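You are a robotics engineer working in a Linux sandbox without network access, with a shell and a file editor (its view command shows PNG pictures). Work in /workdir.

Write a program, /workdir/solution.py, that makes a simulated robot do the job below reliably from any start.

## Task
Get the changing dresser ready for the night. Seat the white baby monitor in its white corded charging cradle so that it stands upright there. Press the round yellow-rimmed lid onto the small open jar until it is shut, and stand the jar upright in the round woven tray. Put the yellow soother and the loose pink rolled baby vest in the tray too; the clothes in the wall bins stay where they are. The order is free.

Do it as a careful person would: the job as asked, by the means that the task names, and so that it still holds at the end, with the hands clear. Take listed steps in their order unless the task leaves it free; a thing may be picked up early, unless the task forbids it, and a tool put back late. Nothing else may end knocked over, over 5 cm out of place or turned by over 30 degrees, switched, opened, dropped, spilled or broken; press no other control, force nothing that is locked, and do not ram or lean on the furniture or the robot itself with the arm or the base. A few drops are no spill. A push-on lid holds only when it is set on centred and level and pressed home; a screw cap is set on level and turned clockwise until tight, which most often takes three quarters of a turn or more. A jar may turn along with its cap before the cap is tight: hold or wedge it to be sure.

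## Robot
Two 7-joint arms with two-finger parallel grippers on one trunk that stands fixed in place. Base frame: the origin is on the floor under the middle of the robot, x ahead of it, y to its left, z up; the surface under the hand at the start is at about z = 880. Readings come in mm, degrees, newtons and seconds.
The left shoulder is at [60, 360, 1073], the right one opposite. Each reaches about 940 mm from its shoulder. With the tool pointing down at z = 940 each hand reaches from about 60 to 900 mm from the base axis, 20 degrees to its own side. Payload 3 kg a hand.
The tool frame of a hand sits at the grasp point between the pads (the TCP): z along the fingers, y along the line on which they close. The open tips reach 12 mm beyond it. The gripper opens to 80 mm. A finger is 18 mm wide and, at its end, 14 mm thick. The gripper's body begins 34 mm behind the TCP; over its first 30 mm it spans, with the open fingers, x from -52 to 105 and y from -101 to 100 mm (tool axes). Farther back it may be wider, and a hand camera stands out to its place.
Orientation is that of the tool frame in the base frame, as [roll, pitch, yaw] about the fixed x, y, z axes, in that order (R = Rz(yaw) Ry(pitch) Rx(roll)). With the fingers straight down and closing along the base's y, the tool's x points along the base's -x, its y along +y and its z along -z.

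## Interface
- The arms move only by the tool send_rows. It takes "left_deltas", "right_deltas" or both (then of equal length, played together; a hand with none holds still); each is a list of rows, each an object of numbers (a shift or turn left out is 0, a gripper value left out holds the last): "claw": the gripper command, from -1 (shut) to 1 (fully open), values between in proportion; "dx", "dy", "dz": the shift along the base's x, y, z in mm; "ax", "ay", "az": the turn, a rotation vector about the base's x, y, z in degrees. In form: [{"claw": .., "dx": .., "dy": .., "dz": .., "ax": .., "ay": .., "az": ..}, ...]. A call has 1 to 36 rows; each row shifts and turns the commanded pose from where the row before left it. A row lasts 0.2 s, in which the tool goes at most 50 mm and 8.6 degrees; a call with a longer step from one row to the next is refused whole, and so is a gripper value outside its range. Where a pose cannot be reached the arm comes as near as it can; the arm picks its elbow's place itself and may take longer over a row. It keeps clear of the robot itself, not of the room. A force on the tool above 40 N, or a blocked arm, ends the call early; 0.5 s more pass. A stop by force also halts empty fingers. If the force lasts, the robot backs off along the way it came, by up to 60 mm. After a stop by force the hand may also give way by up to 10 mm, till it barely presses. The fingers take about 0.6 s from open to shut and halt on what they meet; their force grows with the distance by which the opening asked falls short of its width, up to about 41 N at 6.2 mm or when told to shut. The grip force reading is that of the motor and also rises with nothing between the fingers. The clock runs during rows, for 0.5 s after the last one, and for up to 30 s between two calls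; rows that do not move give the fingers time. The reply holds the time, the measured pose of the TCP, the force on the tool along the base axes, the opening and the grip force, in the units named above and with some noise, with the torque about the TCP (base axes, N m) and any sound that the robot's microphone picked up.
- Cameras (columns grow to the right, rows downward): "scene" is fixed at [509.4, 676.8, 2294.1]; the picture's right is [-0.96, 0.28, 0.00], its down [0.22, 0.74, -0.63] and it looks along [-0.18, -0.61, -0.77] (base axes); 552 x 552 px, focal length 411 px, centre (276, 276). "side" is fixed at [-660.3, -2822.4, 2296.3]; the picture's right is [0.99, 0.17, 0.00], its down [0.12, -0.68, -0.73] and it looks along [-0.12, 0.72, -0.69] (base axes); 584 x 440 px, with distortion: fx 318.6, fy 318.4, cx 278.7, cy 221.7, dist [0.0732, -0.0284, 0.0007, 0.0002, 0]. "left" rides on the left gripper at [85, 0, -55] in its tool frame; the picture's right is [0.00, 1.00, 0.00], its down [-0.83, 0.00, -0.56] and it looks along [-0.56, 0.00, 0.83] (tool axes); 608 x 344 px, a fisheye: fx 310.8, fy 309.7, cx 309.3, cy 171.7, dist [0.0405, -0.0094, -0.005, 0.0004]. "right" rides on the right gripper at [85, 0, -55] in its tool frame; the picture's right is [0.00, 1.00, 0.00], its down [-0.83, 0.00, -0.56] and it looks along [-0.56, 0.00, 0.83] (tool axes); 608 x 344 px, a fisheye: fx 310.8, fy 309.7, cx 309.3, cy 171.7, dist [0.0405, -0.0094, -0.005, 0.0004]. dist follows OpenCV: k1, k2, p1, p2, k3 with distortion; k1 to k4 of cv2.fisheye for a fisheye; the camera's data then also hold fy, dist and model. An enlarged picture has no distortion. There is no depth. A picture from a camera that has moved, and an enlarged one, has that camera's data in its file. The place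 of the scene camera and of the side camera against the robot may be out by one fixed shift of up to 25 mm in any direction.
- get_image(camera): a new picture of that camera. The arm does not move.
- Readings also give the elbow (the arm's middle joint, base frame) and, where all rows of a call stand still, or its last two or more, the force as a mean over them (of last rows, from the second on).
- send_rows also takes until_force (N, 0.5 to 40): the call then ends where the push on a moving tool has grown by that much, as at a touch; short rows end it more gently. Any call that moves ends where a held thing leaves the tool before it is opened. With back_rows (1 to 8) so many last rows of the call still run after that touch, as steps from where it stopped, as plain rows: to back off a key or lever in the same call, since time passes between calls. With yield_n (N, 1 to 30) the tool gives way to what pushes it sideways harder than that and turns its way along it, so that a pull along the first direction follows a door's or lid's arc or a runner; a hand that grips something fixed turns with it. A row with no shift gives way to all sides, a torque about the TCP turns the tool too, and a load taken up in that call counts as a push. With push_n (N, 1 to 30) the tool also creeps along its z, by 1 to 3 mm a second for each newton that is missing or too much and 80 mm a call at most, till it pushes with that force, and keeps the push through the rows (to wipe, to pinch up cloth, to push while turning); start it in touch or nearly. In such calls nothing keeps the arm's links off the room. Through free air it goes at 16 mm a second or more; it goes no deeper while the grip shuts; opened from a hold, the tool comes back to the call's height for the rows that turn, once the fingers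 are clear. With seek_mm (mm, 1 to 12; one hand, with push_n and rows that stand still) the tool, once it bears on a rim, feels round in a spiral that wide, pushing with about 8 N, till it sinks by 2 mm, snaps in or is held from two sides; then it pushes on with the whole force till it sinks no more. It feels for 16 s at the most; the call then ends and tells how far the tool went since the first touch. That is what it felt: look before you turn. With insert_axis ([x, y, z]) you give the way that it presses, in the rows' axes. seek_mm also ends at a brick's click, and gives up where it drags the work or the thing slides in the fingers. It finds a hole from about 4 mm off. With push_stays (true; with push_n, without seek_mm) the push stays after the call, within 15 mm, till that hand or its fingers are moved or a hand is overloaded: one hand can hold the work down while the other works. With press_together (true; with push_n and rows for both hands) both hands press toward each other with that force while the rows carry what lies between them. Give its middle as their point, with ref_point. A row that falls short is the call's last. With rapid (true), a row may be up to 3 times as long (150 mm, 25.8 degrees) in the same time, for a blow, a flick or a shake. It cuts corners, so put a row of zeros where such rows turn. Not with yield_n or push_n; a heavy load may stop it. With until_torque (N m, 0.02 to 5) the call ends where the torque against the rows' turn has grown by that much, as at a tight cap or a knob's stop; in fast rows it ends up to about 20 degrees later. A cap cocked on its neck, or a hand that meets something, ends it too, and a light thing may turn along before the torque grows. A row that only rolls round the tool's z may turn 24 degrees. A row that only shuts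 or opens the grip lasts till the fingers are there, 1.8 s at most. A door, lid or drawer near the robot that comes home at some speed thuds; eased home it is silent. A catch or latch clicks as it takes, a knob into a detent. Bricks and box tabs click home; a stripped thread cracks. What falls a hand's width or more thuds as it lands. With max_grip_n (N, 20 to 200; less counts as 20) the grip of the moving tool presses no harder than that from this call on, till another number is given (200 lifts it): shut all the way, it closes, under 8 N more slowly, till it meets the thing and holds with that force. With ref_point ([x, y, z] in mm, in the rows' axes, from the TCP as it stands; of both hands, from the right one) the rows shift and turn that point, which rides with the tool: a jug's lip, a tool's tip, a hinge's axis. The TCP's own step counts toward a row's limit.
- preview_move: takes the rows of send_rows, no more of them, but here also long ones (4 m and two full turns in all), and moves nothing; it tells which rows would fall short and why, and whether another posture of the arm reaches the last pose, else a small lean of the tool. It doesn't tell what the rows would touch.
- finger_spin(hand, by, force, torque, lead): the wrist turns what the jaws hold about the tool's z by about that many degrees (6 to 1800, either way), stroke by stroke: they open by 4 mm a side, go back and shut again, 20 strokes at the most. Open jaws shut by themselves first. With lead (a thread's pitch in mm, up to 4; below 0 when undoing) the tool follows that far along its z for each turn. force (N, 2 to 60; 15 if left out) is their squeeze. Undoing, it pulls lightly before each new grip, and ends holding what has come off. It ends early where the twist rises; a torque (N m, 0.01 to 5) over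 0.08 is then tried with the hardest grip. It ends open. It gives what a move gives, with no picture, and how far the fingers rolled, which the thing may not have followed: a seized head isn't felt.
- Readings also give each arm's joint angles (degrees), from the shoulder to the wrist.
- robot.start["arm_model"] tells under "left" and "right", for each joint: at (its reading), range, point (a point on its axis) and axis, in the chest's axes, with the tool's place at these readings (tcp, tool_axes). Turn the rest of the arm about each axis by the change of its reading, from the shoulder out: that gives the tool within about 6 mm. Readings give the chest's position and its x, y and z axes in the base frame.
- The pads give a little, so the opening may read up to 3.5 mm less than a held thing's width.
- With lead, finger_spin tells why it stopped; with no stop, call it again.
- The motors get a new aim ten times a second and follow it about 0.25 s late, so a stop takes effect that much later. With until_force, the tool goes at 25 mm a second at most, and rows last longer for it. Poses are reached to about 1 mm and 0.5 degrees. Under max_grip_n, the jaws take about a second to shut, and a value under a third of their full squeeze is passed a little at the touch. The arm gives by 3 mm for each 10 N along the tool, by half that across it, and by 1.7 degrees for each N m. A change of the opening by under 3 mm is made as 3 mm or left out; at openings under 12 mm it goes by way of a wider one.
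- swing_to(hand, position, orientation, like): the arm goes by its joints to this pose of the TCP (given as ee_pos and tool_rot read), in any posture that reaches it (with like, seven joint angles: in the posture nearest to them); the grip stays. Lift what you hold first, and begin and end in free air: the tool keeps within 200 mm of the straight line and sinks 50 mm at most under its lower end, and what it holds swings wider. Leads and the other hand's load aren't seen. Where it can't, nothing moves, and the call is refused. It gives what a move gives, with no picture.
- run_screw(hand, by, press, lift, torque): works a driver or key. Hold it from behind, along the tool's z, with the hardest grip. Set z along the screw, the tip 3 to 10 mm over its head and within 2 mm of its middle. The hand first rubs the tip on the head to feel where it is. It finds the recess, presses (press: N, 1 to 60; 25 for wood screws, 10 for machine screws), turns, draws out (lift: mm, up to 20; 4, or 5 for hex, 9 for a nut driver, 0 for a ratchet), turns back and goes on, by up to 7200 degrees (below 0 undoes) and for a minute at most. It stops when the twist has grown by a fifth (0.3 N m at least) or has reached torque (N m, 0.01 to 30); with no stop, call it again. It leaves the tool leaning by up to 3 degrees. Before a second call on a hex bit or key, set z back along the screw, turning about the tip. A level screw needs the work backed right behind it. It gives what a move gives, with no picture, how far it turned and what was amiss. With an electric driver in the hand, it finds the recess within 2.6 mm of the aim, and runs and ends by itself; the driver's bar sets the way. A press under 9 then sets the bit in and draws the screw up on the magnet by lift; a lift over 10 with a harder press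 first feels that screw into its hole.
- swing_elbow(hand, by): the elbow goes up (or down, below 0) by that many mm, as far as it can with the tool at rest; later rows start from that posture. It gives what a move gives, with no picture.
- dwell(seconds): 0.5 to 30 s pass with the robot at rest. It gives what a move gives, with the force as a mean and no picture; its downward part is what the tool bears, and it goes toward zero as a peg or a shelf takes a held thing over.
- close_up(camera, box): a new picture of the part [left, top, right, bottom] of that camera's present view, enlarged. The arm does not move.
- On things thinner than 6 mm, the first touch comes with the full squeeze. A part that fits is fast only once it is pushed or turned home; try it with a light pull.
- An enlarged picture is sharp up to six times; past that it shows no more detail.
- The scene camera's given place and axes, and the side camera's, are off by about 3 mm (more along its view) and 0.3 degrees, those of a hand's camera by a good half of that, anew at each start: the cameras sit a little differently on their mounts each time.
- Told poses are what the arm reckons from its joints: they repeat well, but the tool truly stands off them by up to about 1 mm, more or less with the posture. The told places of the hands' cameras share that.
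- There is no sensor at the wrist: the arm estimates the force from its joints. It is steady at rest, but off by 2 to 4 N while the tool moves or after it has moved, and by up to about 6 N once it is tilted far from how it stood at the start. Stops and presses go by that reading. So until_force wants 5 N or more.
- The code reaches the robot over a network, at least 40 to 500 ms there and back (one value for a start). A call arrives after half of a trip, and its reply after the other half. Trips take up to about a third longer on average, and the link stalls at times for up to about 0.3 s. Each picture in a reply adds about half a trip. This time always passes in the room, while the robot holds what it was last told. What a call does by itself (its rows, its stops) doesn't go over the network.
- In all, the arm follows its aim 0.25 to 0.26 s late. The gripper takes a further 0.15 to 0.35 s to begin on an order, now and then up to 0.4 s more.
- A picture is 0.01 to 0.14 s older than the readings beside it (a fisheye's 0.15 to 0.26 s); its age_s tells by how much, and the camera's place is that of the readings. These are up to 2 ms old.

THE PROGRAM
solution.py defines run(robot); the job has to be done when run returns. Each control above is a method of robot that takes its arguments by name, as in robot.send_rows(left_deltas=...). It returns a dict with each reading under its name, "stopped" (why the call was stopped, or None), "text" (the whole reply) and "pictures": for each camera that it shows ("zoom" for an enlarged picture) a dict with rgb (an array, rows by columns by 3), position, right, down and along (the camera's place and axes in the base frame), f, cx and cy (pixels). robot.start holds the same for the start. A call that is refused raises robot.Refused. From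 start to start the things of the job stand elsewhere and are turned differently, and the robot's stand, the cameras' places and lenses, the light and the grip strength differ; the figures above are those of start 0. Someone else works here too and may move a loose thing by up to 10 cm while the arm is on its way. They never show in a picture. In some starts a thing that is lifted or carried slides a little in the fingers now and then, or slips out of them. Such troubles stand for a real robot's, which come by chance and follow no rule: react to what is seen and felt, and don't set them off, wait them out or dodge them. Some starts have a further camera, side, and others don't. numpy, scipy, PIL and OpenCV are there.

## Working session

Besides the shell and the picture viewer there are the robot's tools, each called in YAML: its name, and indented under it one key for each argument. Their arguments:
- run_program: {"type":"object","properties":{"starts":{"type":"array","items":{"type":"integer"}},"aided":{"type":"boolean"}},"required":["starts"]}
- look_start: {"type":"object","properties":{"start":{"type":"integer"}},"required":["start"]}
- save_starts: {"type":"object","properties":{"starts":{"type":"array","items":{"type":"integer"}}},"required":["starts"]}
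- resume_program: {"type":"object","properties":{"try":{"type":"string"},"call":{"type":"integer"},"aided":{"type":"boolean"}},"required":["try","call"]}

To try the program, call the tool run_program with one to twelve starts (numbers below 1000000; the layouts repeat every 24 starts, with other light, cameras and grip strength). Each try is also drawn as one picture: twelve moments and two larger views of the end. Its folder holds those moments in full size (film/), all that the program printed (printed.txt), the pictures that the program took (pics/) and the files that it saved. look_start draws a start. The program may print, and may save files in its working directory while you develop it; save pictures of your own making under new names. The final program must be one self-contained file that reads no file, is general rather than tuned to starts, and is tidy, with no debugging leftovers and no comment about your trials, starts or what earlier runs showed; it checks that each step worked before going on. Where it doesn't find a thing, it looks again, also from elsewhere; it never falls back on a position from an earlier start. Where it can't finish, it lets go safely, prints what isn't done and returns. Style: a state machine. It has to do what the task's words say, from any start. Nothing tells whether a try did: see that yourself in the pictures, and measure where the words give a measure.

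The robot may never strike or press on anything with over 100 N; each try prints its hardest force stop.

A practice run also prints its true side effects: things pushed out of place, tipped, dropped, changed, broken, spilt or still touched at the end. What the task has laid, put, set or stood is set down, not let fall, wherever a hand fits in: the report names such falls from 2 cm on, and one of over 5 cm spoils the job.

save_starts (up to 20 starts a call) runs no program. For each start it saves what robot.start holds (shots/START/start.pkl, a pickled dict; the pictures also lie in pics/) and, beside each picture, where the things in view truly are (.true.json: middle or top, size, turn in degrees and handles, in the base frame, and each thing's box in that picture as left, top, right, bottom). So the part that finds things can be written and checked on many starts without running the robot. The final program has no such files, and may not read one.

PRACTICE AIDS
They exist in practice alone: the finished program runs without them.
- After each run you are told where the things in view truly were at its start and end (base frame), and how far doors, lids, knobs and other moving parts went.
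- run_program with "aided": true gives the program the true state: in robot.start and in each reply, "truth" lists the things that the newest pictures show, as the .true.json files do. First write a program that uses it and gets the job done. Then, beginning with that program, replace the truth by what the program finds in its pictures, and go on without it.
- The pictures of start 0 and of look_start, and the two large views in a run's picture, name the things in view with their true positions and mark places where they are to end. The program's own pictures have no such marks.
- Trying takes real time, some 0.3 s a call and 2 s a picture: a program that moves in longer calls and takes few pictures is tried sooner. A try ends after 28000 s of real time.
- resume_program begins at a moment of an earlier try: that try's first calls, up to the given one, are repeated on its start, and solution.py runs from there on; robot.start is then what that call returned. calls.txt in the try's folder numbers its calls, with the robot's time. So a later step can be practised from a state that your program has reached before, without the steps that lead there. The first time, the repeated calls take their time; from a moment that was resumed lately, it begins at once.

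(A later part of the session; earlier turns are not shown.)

run_program:
  starts: [222,312,313,318,322,328,329,323,327,314,319,325]
  aided: true

```text
start 222: the program ran to its end; ended at 272 s after 182 calls; force stops 0; side effects: none; picture: runs/021_start222/film.png
truly, at the start (base frame, mm): baby monitor middle [600.0, 31.0, 951.0], turned -99.0 degrees; monitor cradle seat top [690.0, 108.0, 908.0], turned -94.0 degrees; shaver charger middle [-1839.0, -2246.0, 875.0], turned 86.0 degrees; clay mask jar middle [381.0, 182.0, 905.0], turned -12.0 degrees; seagrass tray middle [479.0, -431.0, 904.0], turned 1.0 degrees; soother middle [552.0, -48.0, 895.0], turned -134.0 degrees; rolled baby vest middle [457.0, -155.0, 902.0], turned 102.0 degrees; week rack wednesday bin middle [707.0, -252.0, 1194.0], turned to -0.0 degrees (shut 0.0, open 48.0); week rack thursday bin middle [697.0, -384.0, 1194.0], turned to -0.0 degrees (shut 0.0, open 48.0); week rack tuesday bin middle [717.0, -120.0, 1194.0], turned to -0.0 degrees (shut 0.0, open 48.0); week rack friday bin middle [687.0, -515.0, 1194.0], turned to -0.0 degrees (shut 0.0, open 48.0); tissue box middle [691.0, -303.0, 1464.0], turned -94.0 degrees; stacking rings middle [675.0, -502.0, 1447.0], turned -94.0 degrees; blue ring middle [675.0, -502.0, 1404.0], turned -94.0 degrees; green ring middle [675.0, -502.0, 1425.0], turned -94.0 degrees; week rack monday bin middle [727.0, 11.0, 1194.0], turned to -0.0 degrees (shut 0.0, open 48.0)
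truly, at the end (base frame, mm): baby monitor middle [689.0, 108.0, 979.0], turned -96.0 degrees; monitor cradle seat top [690.0, 108.0, 908.0], turned -94.0 degrees; shaver charger middle [-1839.0, -2246.0, 875.0], turned 86.0 degrees; clay mask jar middle [405.0, -459.0, 911.0], turned -92.0 degrees; seagrass tray middle [479.0, -431.0, 904.0], turned 1.0 degrees; soother middle [550.0, -398.0, 901.0], turned -114.0 degrees; rolled baby vest middle [506.0, -457.0, 908.0], turned 42.0 degrees; lid middle [405.0, -459.0, 934.0], turned -64.0 degrees; rolled used nappy middle [309.0, -685.0, 905.0], turned 26.0 degrees; rolled used nappy middle [398.0, -692.0, 905.0], turned -4.0 degrees; week rack friday bin middle [687.0, -515.0, 1194.0], turned to -0.0 degrees (shut 0.0, open 48.0)
truly, parts that move: week rack wednesday bin turns from 0 (shut) to 48 (open) degrees: -0 at the start, -0 to -0 on the way, -0 at the end; week rack thursday bin turns from 0 (shut) to 48 (open) degrees: -0 at the start, -0 to -0 on the way, -0 at the end; week rack tuesday bin turns from 0 (shut) to 48 (open) degrees: -0 at the start, -0 to -0 on the way, -0 at the end; week rack friday bin turns from 0 (shut) to 48 (open) degrees: -0 at the start, -0 to -0 on the way, -0 at the end; week rack monday bin turns from 0 (shut) to 48 (open) degrees: -0 at the start, -0 to -0 on the way, -0 at the end; changing dresser nappy drawer slides from 0 (shut) to 340 (open) mm: 0 at the start, 0 to 0 on the way, 0 at the end; week rack saturday bin turns from 0 (shut) to 48 (open) degrees: -0 at the start, -0 to -0 on the way, -0 at the end; changing dresser cream drawer slides from 0 (shut) to 340 (open) mm: 0 at the start, 0 to 0 on the way, 0 at the end
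tries {'monitor': 2} pics 64 cpu 23

start 312: the program ran to its end; ended at 297 s after 188 calls; force stops 0; side effects: none; picture: runs/021_start312/film.png
truly, at the start (base frame, mm): baby monitor middle [680.0, 60.0, 951.0], turned 65.0 degrees; monitor cradle seat top [842.0, 197.0, 908.0], turned -93.0 degrees; shaver charger middle [-1646.0, -2201.0, 875.0], turned 87.0 degrees; clay mask jar middle [522.0, 295.0, 905.0], turned 30.0 degrees; seagrass tray middle [676.0, -252.0, 904.0], turned -98.0 degrees; soother middle [445.0, -174.0, 895.0], turned 82.0 degrees; rolled baby vest middle [450.0, -261.0, 902.0], turned 86.0 degrees; lid middle [496.0, 157.0, 885.0], turned -3.0 degrees; week rack wednesday bin middle [866.0, -163.0, 1194.0], turned to -0.0 degrees (shut 0.0, open 48.0); week rack thursday bin middle [858.0, -295.0, 1194.0], turned to -0.0 degrees (shut 0.0, open 48.0); rolled baby leggings middle [875.0, -323.0, 1178.0], turned -93.0 degrees; week rack monday bin middle [881.0, 101.0, 1194.0], turned to -0.0 degrees (shut 0.0, open 48.0); week rack tuesday bin middle [874.0, -31.0, 1194.0], turned to -0.0 degrees (shut 0.0, open 48.0); rolled baby vest middle [870.0, -400.0, 1178.0], turned -93.0 degrees; week rack friday bin middle [850.0, -426.0, 1194.0], turned to -0.0 degrees (shut 0.0, open 48.0); rolled baby leggings middle [898.0, 72.0, 1178.0], turned -93.0 degrees
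truly, at the end (base frame, mm): baby monitor middle [839.0, 198.0, 979.0], turned -93.0 degrees; monitor cradle seat top [842.0, 197.0, 908.0], turned -93.0 degrees; shaver charger middle [-1646.0, -2201.0, 875.0], turned 87.0 degrees; clay mask jar middle [618.0, -198.0, 911.0], turned -23.0 degrees; seagrass tray middle [676.0, -252.0, 904.0], turned -98.0 degrees; soother middle [675.0, -332.0, 901.0], turned 160.0 degrees; rolled baby vest middle [713.0, -250.0, 908.0], turned 86.0 degrees; rolled used nappy middle [475.0, -603.0, 905.0], turned 27.0 degrees
truly, parts that move: week rack wednesday bin turns from 0 (shut) to 48 (open) degrees: -0 at the start, -0 to -0 on the way, -0 at the end; week rack thursday bin turns from 0 (shut) to 48 (open) degrees: -0 at the start, -0 to -0 on the way, -0 at the end; week rack monday bin turns from 0 (shut) to 48 (open) degrees: -0 at the start, -0 to -0 on the way, -0 at the end; week rack tuesday bin turns from 0 (shut) to 48 (open) degrees: -0 at the start, -0 to -0 on the way, -0 at the end; week rack friday bin turns from 0 (shut) to 48 (open) degrees: -0 at the start, -0 to -0 on the way, -0 at the end; changing dresser nappy drawer slides from 0 (shut) to 340 (open) mm: 0 at the start, 0 to 0 on the way, 0 at the end; changing dresser cream drawer slides from 0 (shut) to 340 (open) mm: 0 at the start, 0 to 0 on the way, 0 at the end; week rack saturday bin turns from 0 (shut) to 48 (open) degrees: -0 at the start, -0 to -0 on the way, -0 at the end
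CARRY: the monitor slipped from the fingers
tries {'monitor': 2} pics 65 cpu 20

start 313: the program ran to its end; ended at 336 s after 216 calls; force stops 0; side effects: none; picture: runs/021_start313/film.png
truly, at the start (base frame, mm): baby monitor middle [627.0, -64.0, 951.0], turned 97.0 degrees; monitor cradle seat top [687.0, 221.0, 908.0], turned -90.0 degrees; shaver charger middle [-1676.0, -2300.0, 875.0], turned 90.0 degrees; clay mask jar middle [539.0, 85.0, 905.0], turned -87.0 degrees; seagrass tray middle [661.0, -339.0, 904.0], turned -43.0 degrees; soother middle [454.0, 22.0, 895.0], turned 143.0 degrees; rolled baby vest middle [342.0, -106.0, 902.0], turned 67.0 degrees; week rack monday bin middle [731.0, 126.0, 1194.0], turned to -0.0 degrees (shut 0.0, open 48.0); week rack thursday bin middle [728.0, -270.0, 1194.0], turned to -0.0 degrees (shut 0.0, open 48.0); rolled baby vest middle [746.0, -242.0, 1178.0], turned -90.0 degrees; rolled baby leggings middle [746.0, -297.0, 1178.0], turned -90.0 degrees; rolled baby leggings middle [749.0, 99.0, 1178.0], turned -90.0 degrees; week rack wednesday bin middle [729.0, -138.0, 1194.0], turned to -0.0 degrees (shut 0.0, open 48.0); rolled baby leggings middle [747.0, -165.0, 1178.0], turned -90.0 degrees; rolled baby vest middle [745.0, -374.0, 1178.0], turned -90.0 degrees; week rack friday bin middle [727.0, -402.0, 1194.0], turned to -0.0 degrees (shut 0.0, open 48.0)
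truly, at the end (base frame, mm): baby monitor middle [686.0, 222.0, 979.0], turned -90.0 degrees; monitor cradle seat top [687.0, 221.0, 908.0], turned -90.0 degrees; shaver charger middle [-1676.0, -2300.0, 875.0], turned 90.0 degrees; clay mask jar middle [580.0, -340.0, 911.0], turned -87.0 degrees; seagrass tray middle [661.0, -339.0, 904.0], turned -43.0 degrees; soother middle [629.0, -410.0, 901.0], turned 163.0 degrees; rolled baby vest middle [659.0, -298.0, 908.0], turned -92.0 degrees; rolled used nappy middle [360.0, -597.0, 905.0], turned 30.0 degrees; rolled used nappy middle [450.0, -597.0, 905.0], turned 0.0 degrees
truly, parts that move: week rack monday bin turns from 0 (shut) to 48 (open) degrees: -0 at the start, -0 to -0 on the way, -0 at the end; week rack thursday bin turns from 0 (shut) to 48 (open) degrees: -0 at the start, -0 to -0 on the way, -0 at the end; week rack wednesday bin turns from 0 (shut) to 48 (open) degrees: -0 at the start, -0 to -0 on the way, -0 at the end; week rack friday bin turns from 0 (shut) to 48 (open) degrees: -0 at the start, -0 to -0 on the way, -0 at the end; week rack tuesday bin turns from 0 (shut) to 48 (open) degrees: -0 at the start, -0 to -0 on the way, -0 at the end; changing dresser nappy drawer slides from 0 (shut) to 340 (open) mm: 0 at the start, 0 to 0 on the way, 0 at the end; week rack saturday bin turns from 0 (shut) to 48 (open) degrees: -0 at the start, -0 to -0 on the way, -0 at the end; wipes warmer lid turns from 0 (shut) to 105 (open) degrees: -0 at the start, -0 to -0 on the way, -0 at the end
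tries {'monitor': 2} pics 78 cpu 32

start 318: the program ran to its end; ended at 262 s after 208 calls; force stops 0; side effects: soother tipped; picture: runs/021_start318/film.png
truly, at the start (base frame, mm): baby monitor middle [600.0, 31.0, 951.0], turned -99.0 degrees; monitor cradle seat top [690.0, 108.0, 908.0], turned -94.0 degrees; shaver charger middle [-1840.0, -2246.0, 875.0], turned 86.0 degrees; clay mask jar middle [381.0, 182.0, 905.0], turned -12.0 degrees; seagrass tray middle [479.0, -431.0, 904.0], turned 1.0 degrees; soother middle [552.0, -49.0, 895.0], turned -134.0 degrees; rolled baby vest middle [457.0, -155.0, 902.0], turned 102.0 degrees; week rack wednesday bin middle [707.0, -252.0, 1194.0], turned to -0.0 degrees (shut 0.0, open 48.0); week rack thursday bin middle [697.0, -384.0, 1194.0], turned to -0.0 degrees (shut 0.0, open 48.0); rolled baby vest middle [718.0, -358.0, 1178.0], turned -94.0 degrees; rolled baby leggings middle [713.0, -412.0, 1178.0], turned -94.0 degrees; week rack tuesday bin middle [717.0, -120.0, 1194.0], turned to -0.0 degrees (shut 0.0, open 48.0); week rack monday bin middle [727.0, 11.0, 1194.0], turned to -0.0 degrees (shut 0.0, open 48.0); week rack friday bin middle [687.0, -515.0, 1194.0], turned to -0.0 degrees (shut 0.0, open 48.0); tissue box middle [691.0, -303.0, 1464.0], turned -94.0 degrees; rolled baby leggings middle [703.0, -544.0, 1178.0], turned -94.0 degrees
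truly, at the end (base frame, mm): baby monitor middle [686.0, 109.0, 979.0], turned -95.0 degrees; monitor cradle seat top [690.0, 108.0, 908.0], turned -94.0 degrees; shaver charger middle [-1840.0, -2246.0, 875.0], turned 86.0 degrees; clay mask jar middle [421.0, -487.0, 911.0], turned -52.0 degrees; seagrass tray middle [479.0, -431.0, 904.0], turned 1.0 degrees; soother middle [492.0, -379.0, 901.0], turned -34.0 degrees; rolled baby vest middle [507.0, -456.0, 908.0], turned 42.0 degrees; lid middle [421.0, -487.0, 934.0], turned -24.0 degrees; rolled used nappy middle [308.0, -685.0, 905.0], turned 26.0 degrees; rolled used nappy middle [398.0, -692.0, 905.0], turned -4.0 degrees; week rack friday bin middle [687.0, -515.0, 1194.0], turned to -0.0 degrees (shut 0.0, open 48.0)
truly, parts that move: week rack wednesday bin turns from 0 (shut) to 48 (open) degrees: -0 at the start, -0 to -0 on the way, -0 at the end; week rack thursday bin turns from 0 (shut) to 48 (open) degrees: -0 at the start, -0 to -0 on the way, -0 at the end; week rack tuesday bin turns from 0 (shut) to 48 (open) degrees: -0 at the start, -0 to -0 on the way, -0 at the end; week rack monday bin turns from 0 (shut) to 48 (open) degrees: -0 at the start, -0 to -0 on the way, -0 at the end; week rack friday bin turns from 0 (shut) to 48 (open) degrees: -0 at the start, -0 to -0 on the way, -0 at the end; changing dresser nappy drawer slides from 0 (shut) to 340 (open) mm: 0 at the start, 0 to 0 on the way, 0 at the end; week rack saturday bin turns from 0 (shut) to 48 (open) degrees: -0 at the start, -0 to -0 on the way, -0 at the end; changing dresser cream drawer slides from 0 (shut) to 340 (open) mm: 0 at the start, 0 to 0 on the way, 0 at the end
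CARRY: the monitor slipped from the fingers
CARRY: the soother slipped from the fingers
tries {'monitor': 2, 'setbacks': 2, 'soother': 2} pics 69 cpu 26

start 322: the program ran to its end; ended at 288 s after 188 calls; force stops 0; side effects: none; picture: runs/021_start322/film.png
truly, at the start (base frame, mm): baby monitor middle [394.0, -161.0, 951.0], turned 178.0 degrees; monitor cradle seat top [648.0, 229.0, 908.0], turned -84.0 degrees; shaver charger middle [-1403.0, -2552.0, 875.0], turned 96.0 degrees; clay mask jar middle [479.0, 248.0, 905.0], turned 38.0 degrees; seagrass tray middle [639.0, -356.0, 904.0], turned -180.0 degrees; soother middle [500.0, 12.0, 895.0], turned 31.0 degrees; rolled baby vest middle [314.0, -218.0, 902.0], turned -89.0 degrees; week rack monday bin middle [703.0, 140.0, 1194.0], turned to -0.0 degrees (shut 0.0, open 48.0); rolled baby leggings middle [724.0, 115.0, 1178.0], turned -84.0 degrees; week rack tuesday bin middle [717.0, 9.0, 1194.0], turned to -0.0 degrees (shut 0.0, open 48.0); week rack thursday bin middle [746.0, -253.0, 1194.0], turned to -0.0 degrees (shut 0.0, open 48.0); rolled baby leggings middle [767.0, -279.0, 1178.0], turned -84.0 degrees; week rack friday bin middle [761.0, -384.0, 1194.0], turned to -0.0 degrees (shut 0.0, open 48.0); monitor cradle middle [648.0, 229.0, 910.0], turned -84.0 degrees; week rack wednesday bin middle [732.0, -122.0, 1194.0], turned to -0.0 degrees (shut 0.0, open 48.0); monitor cradle plug middle [756.0, 331.0, 1000.0], turned -84.0 degrees
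truly, at the end (base frame, mm): baby monitor middle [647.0, 230.0, 979.0], turned -84.0 degrees; monitor cradle seat top [648.0, 229.0, 908.0], turned -84.0 degrees; shaver charger middle [-1403.0, -2552.0, 875.0], turned 96.0 degrees; clay mask jar middle [559.0, -357.0, 911.0], turned -2.0 degrees; seagrass tray middle [639.0, -356.0, 904.0], turned -180.0 degrees; soother middle [669.0, -330.0, 901.0], turned 54.0 degrees; rolled baby vest middle [641.0, -440.0, 908.0], turned -8.0 degrees; rolled used nappy middle [420.0, -621.0, 905.0], turned 36.0 degrees; rolled used nappy middle [509.0, -611.0, 905.0], turned 6.0 degrees; lid middle [559.0, -357.0, 934.0], turned -34.0 degrees; t-shirt on a hanger middle [461.0, 757.0, 1578.0], turned 6.0 degrees
truly, parts that move: week rack monday bin turns from 0 (shut) to 48 (open) degrees: -0 at the start, -0 to -0 on the way, -0 at the end; week rack tuesday bin turns from 0 (shut) to 48 (open) degrees: -0 at the start, -0 to -0 on the way, -0 at the end; week rack thursday bin turns from 0 (shut) to 48 (open) degrees: -0 at the start, -0 to -0 on the way, -0 at the end; week rack friday bin turns from 0 (shut) to 48 (open) degrees: -0 at the start, -0 to -0 on the way, -0 at the end; week rack wednesday bin turns from 0 (shut) to 48 (open) degrees: -0 at the start, -0 to -0 on the way, -0 at the end; changing dresser nappy drawer slides from 0 (shut) to 340 (open) mm: 0 at the start, 0 to 0 on the way, 0 at the end; changing dresser cream drawer slides from 0 (shut) to 340 (open) mm: 0 at the start, 0 to 0 on the way, 0 at the end; week rack saturday bin turns from 0 (shut) to 48 (open) degrees: -0 at the start, -0 to -0 on the way, -0 at the end
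tries {} pics 71 cpu 23

start 328: the program ran to its end; ended at 295 s after 208 calls; force stops 0; side effects: none; picture: runs/021_start328/film.png
truly, at the start (base frame, mm): baby monitor middle [485.0, 50.0, 951.0], turned -146.0 degrees; monitor cradle seat top [738.0, 240.0, 908.0], turned -84.0 degrees; shaver charger middle [-1346.0, -2517.0, 875.0], turned 96.0 degrees; clay mask jar middle [703.0, 75.0, 905.0], turned -55.0 degrees; seagrass tray middle [755.0, -165.0, 904.0], turned 97.0 degrees; soother middle [594.0, 75.0, 895.0], turned -163.0 degrees; rolled baby vest middle [465.0, -302.0, 902.0], turned 74.0 degrees; week rack monday bin middle [792.0, 150.0, 1194.0], turned to -0.0 degrees (shut 0.0, open 48.0); rolled baby leggings middle [813.0, 125.0, 1178.0], turned -84.0 degrees; rolled baby vest middle [820.0, 48.0, 1178.0], turned -84.0 degrees; week rack tuesday bin middle [805.0, 19.0, 1194.0], turned to -0.0 degrees (shut 0.0, open 48.0); lid middle [403.0, 146.0, 885.0], turned 6.0 degrees; monitor cradle middle [738.0, 240.0, 910.0], turned -84.0 degrees; rolled baby leggings middle [826.0, -7.0, 1178.0], turned -84.0 degrees; monitor cradle plug middle [847.0, 341.0, 1000.0], turned -84.0 degrees; week rack thursday bin middle [831.0, -244.0, 1194.0], turned to -0.0 degrees (shut 0.0, open 48.0)
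truly, at the end (base frame, mm): baby monitor middle [737.0, 240.0, 979.0], turned -85.0 degrees; monitor cradle seat top [738.0, 240.0, 908.0], turned -84.0 degrees; shaver charger middle [-1346.0, -2517.0, 875.0], turned 96.0 degrees; clay mask jar middle [755.0, -205.0, 911.0], turned -35.0 degrees; seagrass tray middle [755.0, -165.0, 904.0], turned 97.0 degrees; soother middle [754.0, -124.0, 901.0], turned 60.0 degrees; rolled baby vest middle [673.0, -164.0, 908.0], turned 95.0 degrees; rolled used nappy middle [500.0, -608.0, 905.0], turned 36.0 degrees
truly, parts that move: week rack monday bin turns from 0 (shut) to 48 (open) degrees: -0 at the start, -0 to -0 on the way, -0 at the end; week rack tuesday bin turns from 0 (shut) to 48 (open) degrees: -0 at the start, -0 to -0 on the way, -0 at the end; week rack thursday bin turns from 0 (shut) to 48 (open) degrees: -0 at the start, -0 to -0 on the way, -0 at the end; changing dresser nappy drawer slides from 0 (shut) to 340 (open) mm: 0 at the start, 0 to 0 on the way, 0 at the end; changing dresser cream drawer slides from 0 (shut) to 340 (open) mm: 0 at the start, 0 to 0 on the way, 0 at the end; week rack wednesday bin turns from 0 (shut) to 48 (open) degrees: -0 at the start, -0 to -0 on the way, -0 at the end
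APPROACH: the monitor isn't where it was
tries {'monitor': 2} pics 73 cpu 35

start 329: the program ran to its end; ended at 325 s after 227 calls; force stops 0; side effects: none; picture: runs/021_start329/film.png
truly, at the start (base frame, mm): baby monitor middle [689.0, 19.0, 951.0], turned 138.0 degrees; monitor cradle seat top [880.0, 197.0, 908.0], turned -95.0 degrees; shaver charger middle [-1691.0, -2112.0, 875.0], turned 85.0 degrees; clay mask jar middle [862.0, 315.0, 905.0], turned -32.0 degrees; seagrass tray middle [801.0, -343.0, 904.0], turned 151.0 degrees; soother middle [504.0, -40.0, 895.0], turned 98.0 degrees; rolled baby vest middle [526.0, -226.0, 902.0], turned 85.0 degrees; week rack thursday bin middle [879.0, -295.0, 1194.0], turned to -0.0 degrees (shut 0.0, open 48.0); week rack wednesday bin middle [891.0, -164.0, 1194.0], turned to -0.0 degrees (shut 0.0, open 48.0); lid middle [533.0, 170.0, 885.0], turned -5.0 degrees; rolled baby leggings middle [907.0, -193.0, 1178.0], turned -95.0 degrees; rolled baby vest middle [912.0, -138.0, 1178.0], turned -95.0 degrees; week rack friday bin middle [866.0, -426.0, 1194.0], turned to -0.0 degrees (shut 0.0, open 48.0); rolled baby leggings middle [919.0, -61.0, 1178.0], turned -95.0 degrees; week rack tuesday bin middle [903.0, -32.0, 1194.0], turned to -0.0 degrees (shut 0.0, open 48.0); rolled baby leggings middle [882.0, -455.0, 1178.0], turned -95.0 degrees
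truly, at the end (base frame, mm): baby monitor middle [878.0, 196.0, 979.0], turned -96.0 degrees; monitor cradle seat top [880.0, 197.0, 908.0], turned -95.0 degrees; shaver charger middle [-1691.0, -2112.0, 875.0], turned 85.0 degrees; clay mask jar middle [769.0, -272.0, 911.0], turned 48.0 degrees; seagrass tray middle [801.0, -343.0, 904.0], turned 151.0 degrees; soother middle [743.0, -399.0, 901.0], turned 118.0 degrees; rolled baby vest middle [798.0, -343.0, 908.0], turned 82.0 degrees; rolled used nappy middle [485.0, -589.0, 905.0], turned 25.0 degrees
truly, parts that move: week rack thursday bin turns from 0 (shut) to 48 (open) degrees: -0 at the start, -0 to -0 on the way, -0 at the end; week rack wednesday bin turns from 0 (shut) to 48 (open) degrees: -0 at the start, -0 to -0 on the way, -0 at the end; week rack friday bin turns from 0 (shut) to 48 (open) degrees: -0 at the start, -0 to -0 on the way, -0 at the end; week rack tuesday bin turns from 0 (shut) to 48 (open) degrees: -0 at the start, -0 to -0 on the way, -0 at the end; week rack monday bin turns from 0 (shut) to 48 (open) degrees: -0 at the start, -0 to -0 on the way, -0 at the end; changing dresser nappy drawer slides from 0 (shut) to 340 (open) mm: 0 at the start, 0 to 0 on the way, 0 at the end; week rack saturday bin turns from 0 (shut) to 48 (open) degrees: -0 at the start, -0 to -0 on the way, -0 at the end; week rack sunday bin turns from 0 (shut) to 48 (open) degrees: -0 at the start, -0 to -0 on the way, -0 at the end
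tries {'monitor': 2} pics 82 cpu 29

start 323: the program ran to its end; ended at 339 s after 246 calls; force stops 0; side effects: none; picture: runs/021_start323/film.png
truly, at the start (base frame, mm): baby monitor middle [517.0, 26.0, 951.0], turned 61.0 degrees; monitor cradle seat top [702.0, 170.0, 908.0], turned -88.0 degrees; shaver charger middle [-1532.0, -2466.0, 875.0], turned 92.0 degrees; clay mask jar middle [644.0, 39.0, 905.0], turned -14.0 degrees; seagrass tray middle [665.0, -284.0, 904.0], turned -125.0 degrees; soother middle [339.0, -144.0, 895.0], turned 176.0 degrees; rolled baby vest middle [333.0, -72.0, 902.0], turned -95.0 degrees; lid middle [362.0, 96.0, 885.0], turned 2.0 degrees; week rack monday bin middle [751.0, 78.0, 1194.0], turned to -0.0 degrees (shut 0.0, open 48.0); week rack thursday bin middle [768.0, -317.0, 1194.0], turned to -0.0 degrees (shut 0.0, open 48.0); week rack friday bin middle [773.0, -449.0, 1194.0], turned to -0.0 degrees (shut 0.0, open 48.0); week rack wednesday bin middle [762.0, -186.0, 1194.0], turned to -0.0 degrees (shut 0.0, open 48.0); week rack tuesday bin middle [756.0, -54.0, 1194.0], turned to -0.0 degrees (shut 0.0, open 48.0); monitor cradle middle [702.0, 170.0, 910.0], turned -88.0 degrees; stacking rings middle [760.0, -438.0, 1447.0], turned -88.0 degrees; blue ring middle [760.0, -438.0, 1404.0], turned -88.0 degrees
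truly, at the end (base frame, mm): baby monitor middle [702.0, 171.0, 979.0], turned -89.0 degrees; monitor cradle seat top [702.0, 170.0, 908.0], turned -88.0 degrees; shaver charger middle [-1532.0, -2466.0, 875.0], turned 92.0 degrees; clay mask jar middle [592.0, -252.0, 911.0], turned 166.0 degrees; seagrass tray middle [665.0, -284.0, 904.0], turned -125.0 degrees; soother middle [636.0, -356.0, 901.0], turned -145.0 degrees; rolled baby vest middle [690.0, -258.0, 908.0], turned -35.0 degrees; rolled used nappy middle [417.0, -662.0, 905.0], turned 32.0 degrees
truly, parts that move: week rack monday bin turns from 0 (shut) to 48 (open) degrees: -0 at the start, -0 to -0 on the way, -0 at the end; week rack thursday bin turns from 0 (shut) to 48 (open) degrees: -0 at the start, -0 to -0 on the way, -0 at the end; week rack friday bin turns from 0 (shut) to 48 (open) degrees: -0 at the start, -0 to -0 on the way, -0 at the end; week rack wednesday bin turns from 0 (shut) to 48 (open) degrees: -0 at the start, -0 to -0 on the way, -0 at the end; week rack tuesday bin turns from 0 (shut) to 48 (open) degrees: -0 at the start, -0 to -0 on the way, -0 at the end; changing dresser nappy drawer slides from 0 (shut) to 340 (open) mm: 0 at the start, 0 to 0 on the way, 0 at the end; week rack saturday bin turns from 0 (shut) to 48 (open) degrees: -0 at the start, -0 to -0 on the way, -0 at the end; changing dresser cream drawer slides from 0 (shut) to 340 (open) mm: 0 at the start, 0 to 0 on the way, 0 at the end
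tries {'monitor': 3} pics 87 cpu 32

start 327: the program ran to its end; ended at 208 s after 172 calls; force stops 0; side effects: none; picture: runs/021_start327/film.png
truly, at the start (base frame, mm): baby monitor middle [347.0, 290.0, 951.0], turned 64.0 degrees; monitor cradle seat top [641.0, 208.0, 908.0], turned -87.0 degrees; shaver charger middle [-1567.0, -2450.0, 875.0], turned 93.0 degrees; clay mask jar middle [510.0, 74.0, 905.0], turned 147.0 degrees; seagrass tray middle [568.0, -337.0, 904.0], turned -83.0 degrees; soother middle [394.0, -1.0, 895.0], turned 71.0 degrees; rolled baby vest middle [328.0, -318.0, 902.0], turned 7.0 degrees; week rack monday bin middle [691.0, 116.0, 1194.0], turned to -0.0 degrees (shut 0.0, open 48.0); week rack thursday bin middle [711.0, -279.0, 1194.0], turned to -0.0 degrees (shut 0.0, open 48.0); rolled baby leggings middle [731.0, -306.0, 1178.0], turned -87.0 degrees; week rack wednesday bin middle [705.0, -147.0, 1194.0], turned to -0.0 degrees (shut 0.0, open 48.0); week rack tuesday bin middle [698.0, -15.0, 1194.0], turned to -0.0 degrees (shut 0.0, open 48.0); week rack friday bin middle [718.0, -411.0, 1194.0], turned to -0.0 degrees (shut 0.0, open 48.0); rolled baby vest middle [735.0, -382.0, 1178.0], turned -87.0 degrees; lid middle [302.0, 130.0, 885.0], turned 3.0 degrees; monitor cradle middle [641.0, 208.0, 910.0], turned -87.0 degrees
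truly, at the end (base frame, mm): baby monitor middle [639.0, 209.0, 979.0], turned -87.0 degrees; monitor cradle seat top [641.0, 208.0, 908.0], turned -87.0 degrees; shaver charger middle [-1567.0, -2450.0, 875.0], turned 93.0 degrees; clay mask jar middle [493.0, -304.0, 911.0], turned 108.0 degrees; seagrass tray middle [568.0, -337.0, 904.0], turned -83.0 degrees; soother middle [595.0, -305.0, 901.0], turned 29.0 degrees; rolled baby vest middle [570.0, -422.0, 908.0], turned 6.0 degrees; rolled used nappy middle [364.0, -628.0, 905.0], turned 33.0 degrees; rolled used nappy middle [454.0, -623.0, 905.0], turned 3.0 degrees; lid middle [493.0, -304.0, 934.0], turned -57.0 degrees
truly, parts that move: week rack monday bin turns from 0 (shut) to 48 (open) degrees: -0 at the start, -0 to -0 on the way, -0 at the end; week rack thursday bin turns from 0 (shut) to 48 (open) degrees: -0 at the start, -0 to -0 on the way, -0 at the end; week rack wednesday bin turns from 0 (shut) to 48 (open) degrees: -0 at the start, -0 to -0 on the way, -0 at the end; week rack tuesday bin turns from 0 (shut) to 48 (open) degrees: -0 at the start, -0 to -0 on the way, -0 at the end; week rack friday bin turns from 0 (shut) to 48 (open) degrees: -0 at the start, -0 to -0 on the way, -0 at the end; changing dresser nappy drawer slides from 0 (shut) to 340 (open) mm: 0 at the start, 0 to 0 on the way, 0 at the end; week rack saturday bin turns from 0 (shut) to 48 (open) degrees: -0 at the start, -0 to -0 on the way, -0 at the end; week rack sunday bin turns from 0 (shut) to 48 (open) degrees: -0 at the start, -0 to -0 on the way, -0 at the end
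tries {} pics 62 cpu 19

start 314: the program ran to its end; ended at 278 s after 170 calls; force stops 0; side effects: none; picture: runs/021_start314/film.png
truly, at the start (base frame, mm): baby monitor middle [454.0, 183.0, 951.0], turned -137.0 degrees; monitor cradle seat top [703.0, 94.0, 908.0], turned -96.0 degrees; shaver charger middle [-1889.0, -2192.0, 875.0], turned 84.0 degrees; clay mask jar middle [567.0, 52.0, 905.0], turned 76.0 degrees; seagrass tray middle [641.0, -276.0, 904.0], turned 69.0 degrees; soother middle [360.0, -124.0, 895.0], turned -177.0 degrees; rolled baby vest middle [329.0, -323.0, 902.0], turned -175.0 degrees; week rack thursday bin middle [697.0, -398.0, 1194.0], turned to -0.0 degrees (shut 0.0, open 48.0); rolled baby vest middle [718.0, -372.0, 1178.0], turned -96.0 degrees; rolled baby leggings middle [726.0, -296.0, 1178.0], turned -96.0 degrees; week rack wednesday bin middle [711.0, -267.0, 1194.0], turned to -0.0 degrees (shut 0.0, open 48.0); week rack friday bin middle [684.0, -529.0, 1194.0], turned to -0.0 degrees (shut 0.0, open 48.0); rolled baby leggings middle [740.0, -165.0, 1178.0], turned -96.0 degrees; week rack tuesday bin middle [724.0, -135.0, 1194.0], turned to -0.0 degrees (shut 0.0, open 48.0); week rack monday bin middle [738.0, -4.0, 1194.0], turned to -0.0 degrees (shut 0.0, open 48.0); week rack saturday bin middle [670.0, -661.0, 1194.0], turned to -0.0 degrees (shut 0.0, open 48.0)
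truly, at the end (base frame, mm): baby monitor middle [703.0, 95.0, 979.0], turned -98.0 degrees; monitor cradle seat top [703.0, 94.0, 908.0], turned -96.0 degrees; shaver charger middle [-1889.0, -2192.0, 875.0], turned 84.0 degrees; clay mask jar middle [567.0, -248.0, 911.0], turned 56.0 degrees; seagrass tray middle [641.0, -276.0, 904.0], turned 69.0 degrees; soother middle [583.0, -334.0, 901.0], turned -137.0 degrees; rolled baby vest middle [665.0, -307.0, 908.0], turned 47.0 degrees; rolled used nappy middle [300.0, -689.0, 905.0], turned 24.0 degrees; rolled used nappy middle [390.0, -698.0, 905.0], turned -6.0 degrees; week rack friday bin middle [684.0, -529.0, 1194.0], turned to -0.0 degrees (shut 0.0, open 48.0)
truly, parts that move: week rack thursday bin turns from 0 (shut) to 48 (open) degrees: -0 at the start, -0 to -0 on the way, -0 at the end; week rack wednesday bin turns from 0 (shut) to 48 (open) degrees: -0 at the start, -0 to -0 on the way, -0 at the end; week rack friday bin turns from 0 (shut) to 48 (open) degrees: -0 at the start, -0 to -0 on the way, -0 at the end; week rack tuesday bin turns from 0 (shut) to 48 (open) degrees: -0 at the start, -0 to -0 on the way, -0 at the end; week rack monday bin turns from 0 (shut) to 48 (open) degrees: -0 at the start, -0 to -0 on the way, -0 at the end; week rack saturday bin turns from 0 (shut) to 48 (open) degrees: -0 at the start, -0 to -0 on the way, -0 at the end; changing dresser nappy drawer slides from 0 (shut) to 340 (open) mm: 0 at the start, 0 to 0 on the way, 0 at the end
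tries {} pics 62 cpu 23

start 319: the program ran to its end; ended at 316 s after 250 calls; force stops 0; side effects: none; picture: runs/021_start319/film.png
truly, at the start (base frame, mm): baby monitor middle [511.0, -67.0, 951.0], turned 49.0 degrees; monitor cradle seat top [667.0, 124.0, 908.0], turned -92.0 degrees; shaver charger middle [-1760.0, -2336.0, 875.0], turned 88.0 degrees; clay mask jar middle [302.0, 233.0, 905.0], turned -83.0 degrees; seagrass tray middle [601.0, -373.0, 904.0], turned 114.0 degrees; soother middle [311.0, -107.0, 895.0], turned -73.0 degrees; rolled baby vest middle [264.0, -284.0, 902.0], turned -95.0 degrees; week rack monday bin middle [708.0, 29.0, 1194.0], turned to -0.0 degrees (shut 0.0, open 48.0); week rack wednesday bin middle [699.0, -235.0, 1194.0], turned to -0.0 degrees (shut 0.0, open 48.0); rolled baby leggings middle [725.0, 1.0, 1178.0], turned -92.0 degrees; week rack thursday bin middle [695.0, -367.0, 1194.0], turned to -0.0 degrees (shut 0.0, open 48.0); rolled baby leggings middle [717.0, -263.0, 1178.0], turned -92.0 degrees; rolled baby vest middle [714.0, -340.0, 1178.0], turned -92.0 degrees; rolled baby vest middle [718.0, -208.0, 1178.0], turned -92.0 degrees; rolled baby leggings middle [712.0, -395.0, 1178.0], turned -92.0 degrees; week rack tuesday bin middle [704.0, -103.0, 1194.0], turned to -0.0 degrees (shut 0.0, open 48.0)
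truly, at the end (base frame, mm): baby monitor middle [665.0, 125.0, 979.0], turned -91.0 degrees; monitor cradle seat top [667.0, 124.0, 908.0], turned -92.0 degrees; shaver charger middle [-1760.0, -2336.0, 875.0], turned 88.0 degrees; clay mask jar middle [544.0, -429.0, 911.0], turned -122.0 degrees; seagrass tray middle [601.0, -373.0, 904.0], turned 114.0 degrees; soother middle [599.0, -295.0, 901.0], turned 23.0 degrees; rolled baby vest middle [627.0, -400.0, 908.0], turned 42.0 degrees; rolled used nappy middle [319.0, -684.0, 905.0], turned 28.0 degrees; lid middle [544.0, -429.0, 934.0], turned -42.0 degrees; rolled used nappy middle [409.0, -687.0, 905.0], turned -2.0 degrees; week rack friday bin middle [690.0, -499.0, 1194.0], turned to -0.0 degrees (shut 0.0, open 48.0)
truly, parts that move: week rack monday bin turns from 0 (shut) to 48 (open) degrees: -0 at the start, -0 to -0 on the way, -0 at the end; week rack wednesday bin turns from 0 (shut) to 48 (open) degrees: -0 at the start, -0 to -0 on the way, -0 at the end; week rack thursday bin turns from 0 (shut) to 48 (open) degrees: -0 at the start, -0 to -0 on the way, -0 at the end; week rack tuesday bin turns from 0 (shut) to 48 (open) degrees: -0 at the start, -0 to -0 on the way, -0 at the end; week rack friday bin turns from 0 (shut) to 48 (open) degrees: -0 at the start, -0 to -0 on the way, -0 at the end; changing dresser nappy drawer slides from 0 (shut) to 340 (open) mm: 0 at the start, 0 to 0 on the way, 0 at the end; week rack saturday bin turns from 0 (shut) to 48 (open) degrees: -0 at the start, -0 to -0 on the way, -0 at the end; week rack sunday bin turns from 0 (shut) to 48 (open) degrees: -0 at the start, -0 to -0 on the way, -0 at the end
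CARRY: the monitor slipped from the fingers
SET_DOWN: the monitor met something above its place
tries {'monitor': 3, 'setbacks': 2} pics 92 cpu 28

start 325: the program ran to its end; ended at 313 s after 254 calls; force stops 0; side effects: none; picture: runs/021_start325/film.png
truly, at the start (base frame, mm): baby monitor middle [487.0, 46.0, 951.0], turned -46.0 degrees; monitor cradle seat top [672.0, 171.0, 908.0], turned -91.0 degrees; shaver charger middle [-1734.0, -2310.0, 875.0], turned 89.0 degrees; clay mask jar middle [322.0, 220.0, 905.0], turned 13.0 degrees; seagrass tray middle [605.0, -252.0, 904.0], turned 75.0 degrees; soother middle [363.0, -26.0, 895.0], turned 119.0 degrees; rolled baby vest middle [283.0, -288.0, 902.0], turned -166.0 degrees; week rack thursday bin middle [704.0, -320.0, 1194.0], turned to -0.0 degrees (shut 0.0, open 48.0); rolled baby vest middle [723.0, -293.0, 1178.0], turned -91.0 degrees; rolled baby leggings middle [722.0, -348.0, 1178.0], turned -91.0 degrees; week rack wednesday bin middle [708.0, -188.0, 1194.0], turned to -0.0 degrees (shut 0.0, open 48.0); rolled baby leggings middle [725.0, -216.0, 1178.0], turned -91.0 degrees; week rack friday bin middle [701.0, -452.0, 1194.0], turned to -0.0 degrees (shut 0.0, open 48.0); rolled baby vest middle [720.0, -425.0, 1178.0], turned -91.0 degrees; week rack monday bin middle [714.0, 76.0, 1194.0], turned to -0.0 degrees (shut 0.0, open 48.0); rolled baby vest middle [726.0, -161.0, 1178.0], turned -91.0 degrees
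truly, at the end (base frame, mm): baby monitor middle [672.0, 172.0, 979.0], turned -92.0 degrees; monitor cradle seat top [672.0, 171.0, 908.0], turned -91.0 degrees; shaver charger middle [-1734.0, -2310.0, 875.0], turned 89.0 degrees; clay mask jar middle [535.0, -226.0, 911.0], turned 73.0 degrees; seagrass tray middle [605.0, -252.0, 904.0], turned 75.0 degrees; soother middle [574.0, -327.0, 901.0], turned -179.0 degrees; rolled baby vest middle [627.0, -224.0, 908.0], turned -86.0 degrees; rolled used nappy middle [331.0, -641.0, 905.0], turned 29.0 degrees; rolled used nappy middle [421.0, -643.0, 905.0], turned -1.0 degrees
truly, parts that move: week rack thursday bin turns from 0 (shut) to 48 (open) degrees: -0 at the start, -0 to -0 on the way, -0 at the end; week rack wednesday bin turns from 0 (shut) to 48 (open) degrees: -0 at the start, -0 to -0 on the way, -0 at the end; week rack friday bin turns from 0 (shut) to 48 (open) degrees: -0 at the start, -0 to -0 on the way, -0 at the end; week rack monday bin turns from 0 (shut) to 48 (open) degrees: -0 at the start, -0 to -0 on the way, -0 at the end; week rack tuesday bin turns from 0 (shut) to 48 (open) degrees: -0 at the start, -0 to -0 on the way, -0 at the end; changing dresser nappy drawer slides from 0 (shut) to 340 (open) mm: 0 at the start, 0 to 0 on the way, 0 at the end; week rack saturday bin turns from 0 (shut) to 48 (open) degrees: -0 at the start, -0 to -0 on the way, -0 at the end
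CARRY: the lid doesn't get over its place
APPROACH: the soother has moved
tries {'lid': 2, 'setbacks': 2, 'soother': 2} pics 90 cpu 43
```

```bash
cd /workdir; ls; ls runs | tail -15; wc -l src/*.py; cat tools/build.sh; cat tools/f.sh
```

```text
core.py
pics
runs
shots
solution.py
src
start0
tools
trace.txt
view
020_start57
020_start81
020_start90
021_start222
021_start312
021_start313
021_start314
021_start318
021_start319
021_start322
021_start323
021_start325
021_start327
021_start328
021_start329
  129 src/a_head.py
  155 src/b_things.py
  271 src/c_vision.py
   92 src/d_body.py
  231 src/e_scene.py
  171 src/f_hand.py
  214 src/g_plan.py
  422 src/h_job.py
 1685 total
#!/bin/bash
cd /workdir; cat src/[a-y]_*.py > core.py
if [ "$1" = final ]; then cp core.py solution.py; elif [ -n "$1" ]; then cat core.py "$@" > solution.py; fi
#!/bin/bash
# f.sh THING : filter a trace on stdin, keeping only this thing in the looks
python3 -c "
import sys,re
for l in sys.stdin:
    l=l.rstrip()
    if 'preview' in l: continue
    if ' look ' in l:
        p=l.split(' | '); l=' | '.join([p[0]]+[x for x in p[1:] if re.search(sys.argv[1],x) or 'LOST' in x])
    l=re.sub(r' F\[[^]]*\]| uf-|send_rows |stopped in row|\(\w+ hand\): ','',l)
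    if len(sys.argv)<3: l=re.sub(r' J\[[^]]*\]','',l)
    print(l[:200])
" "$@"
```

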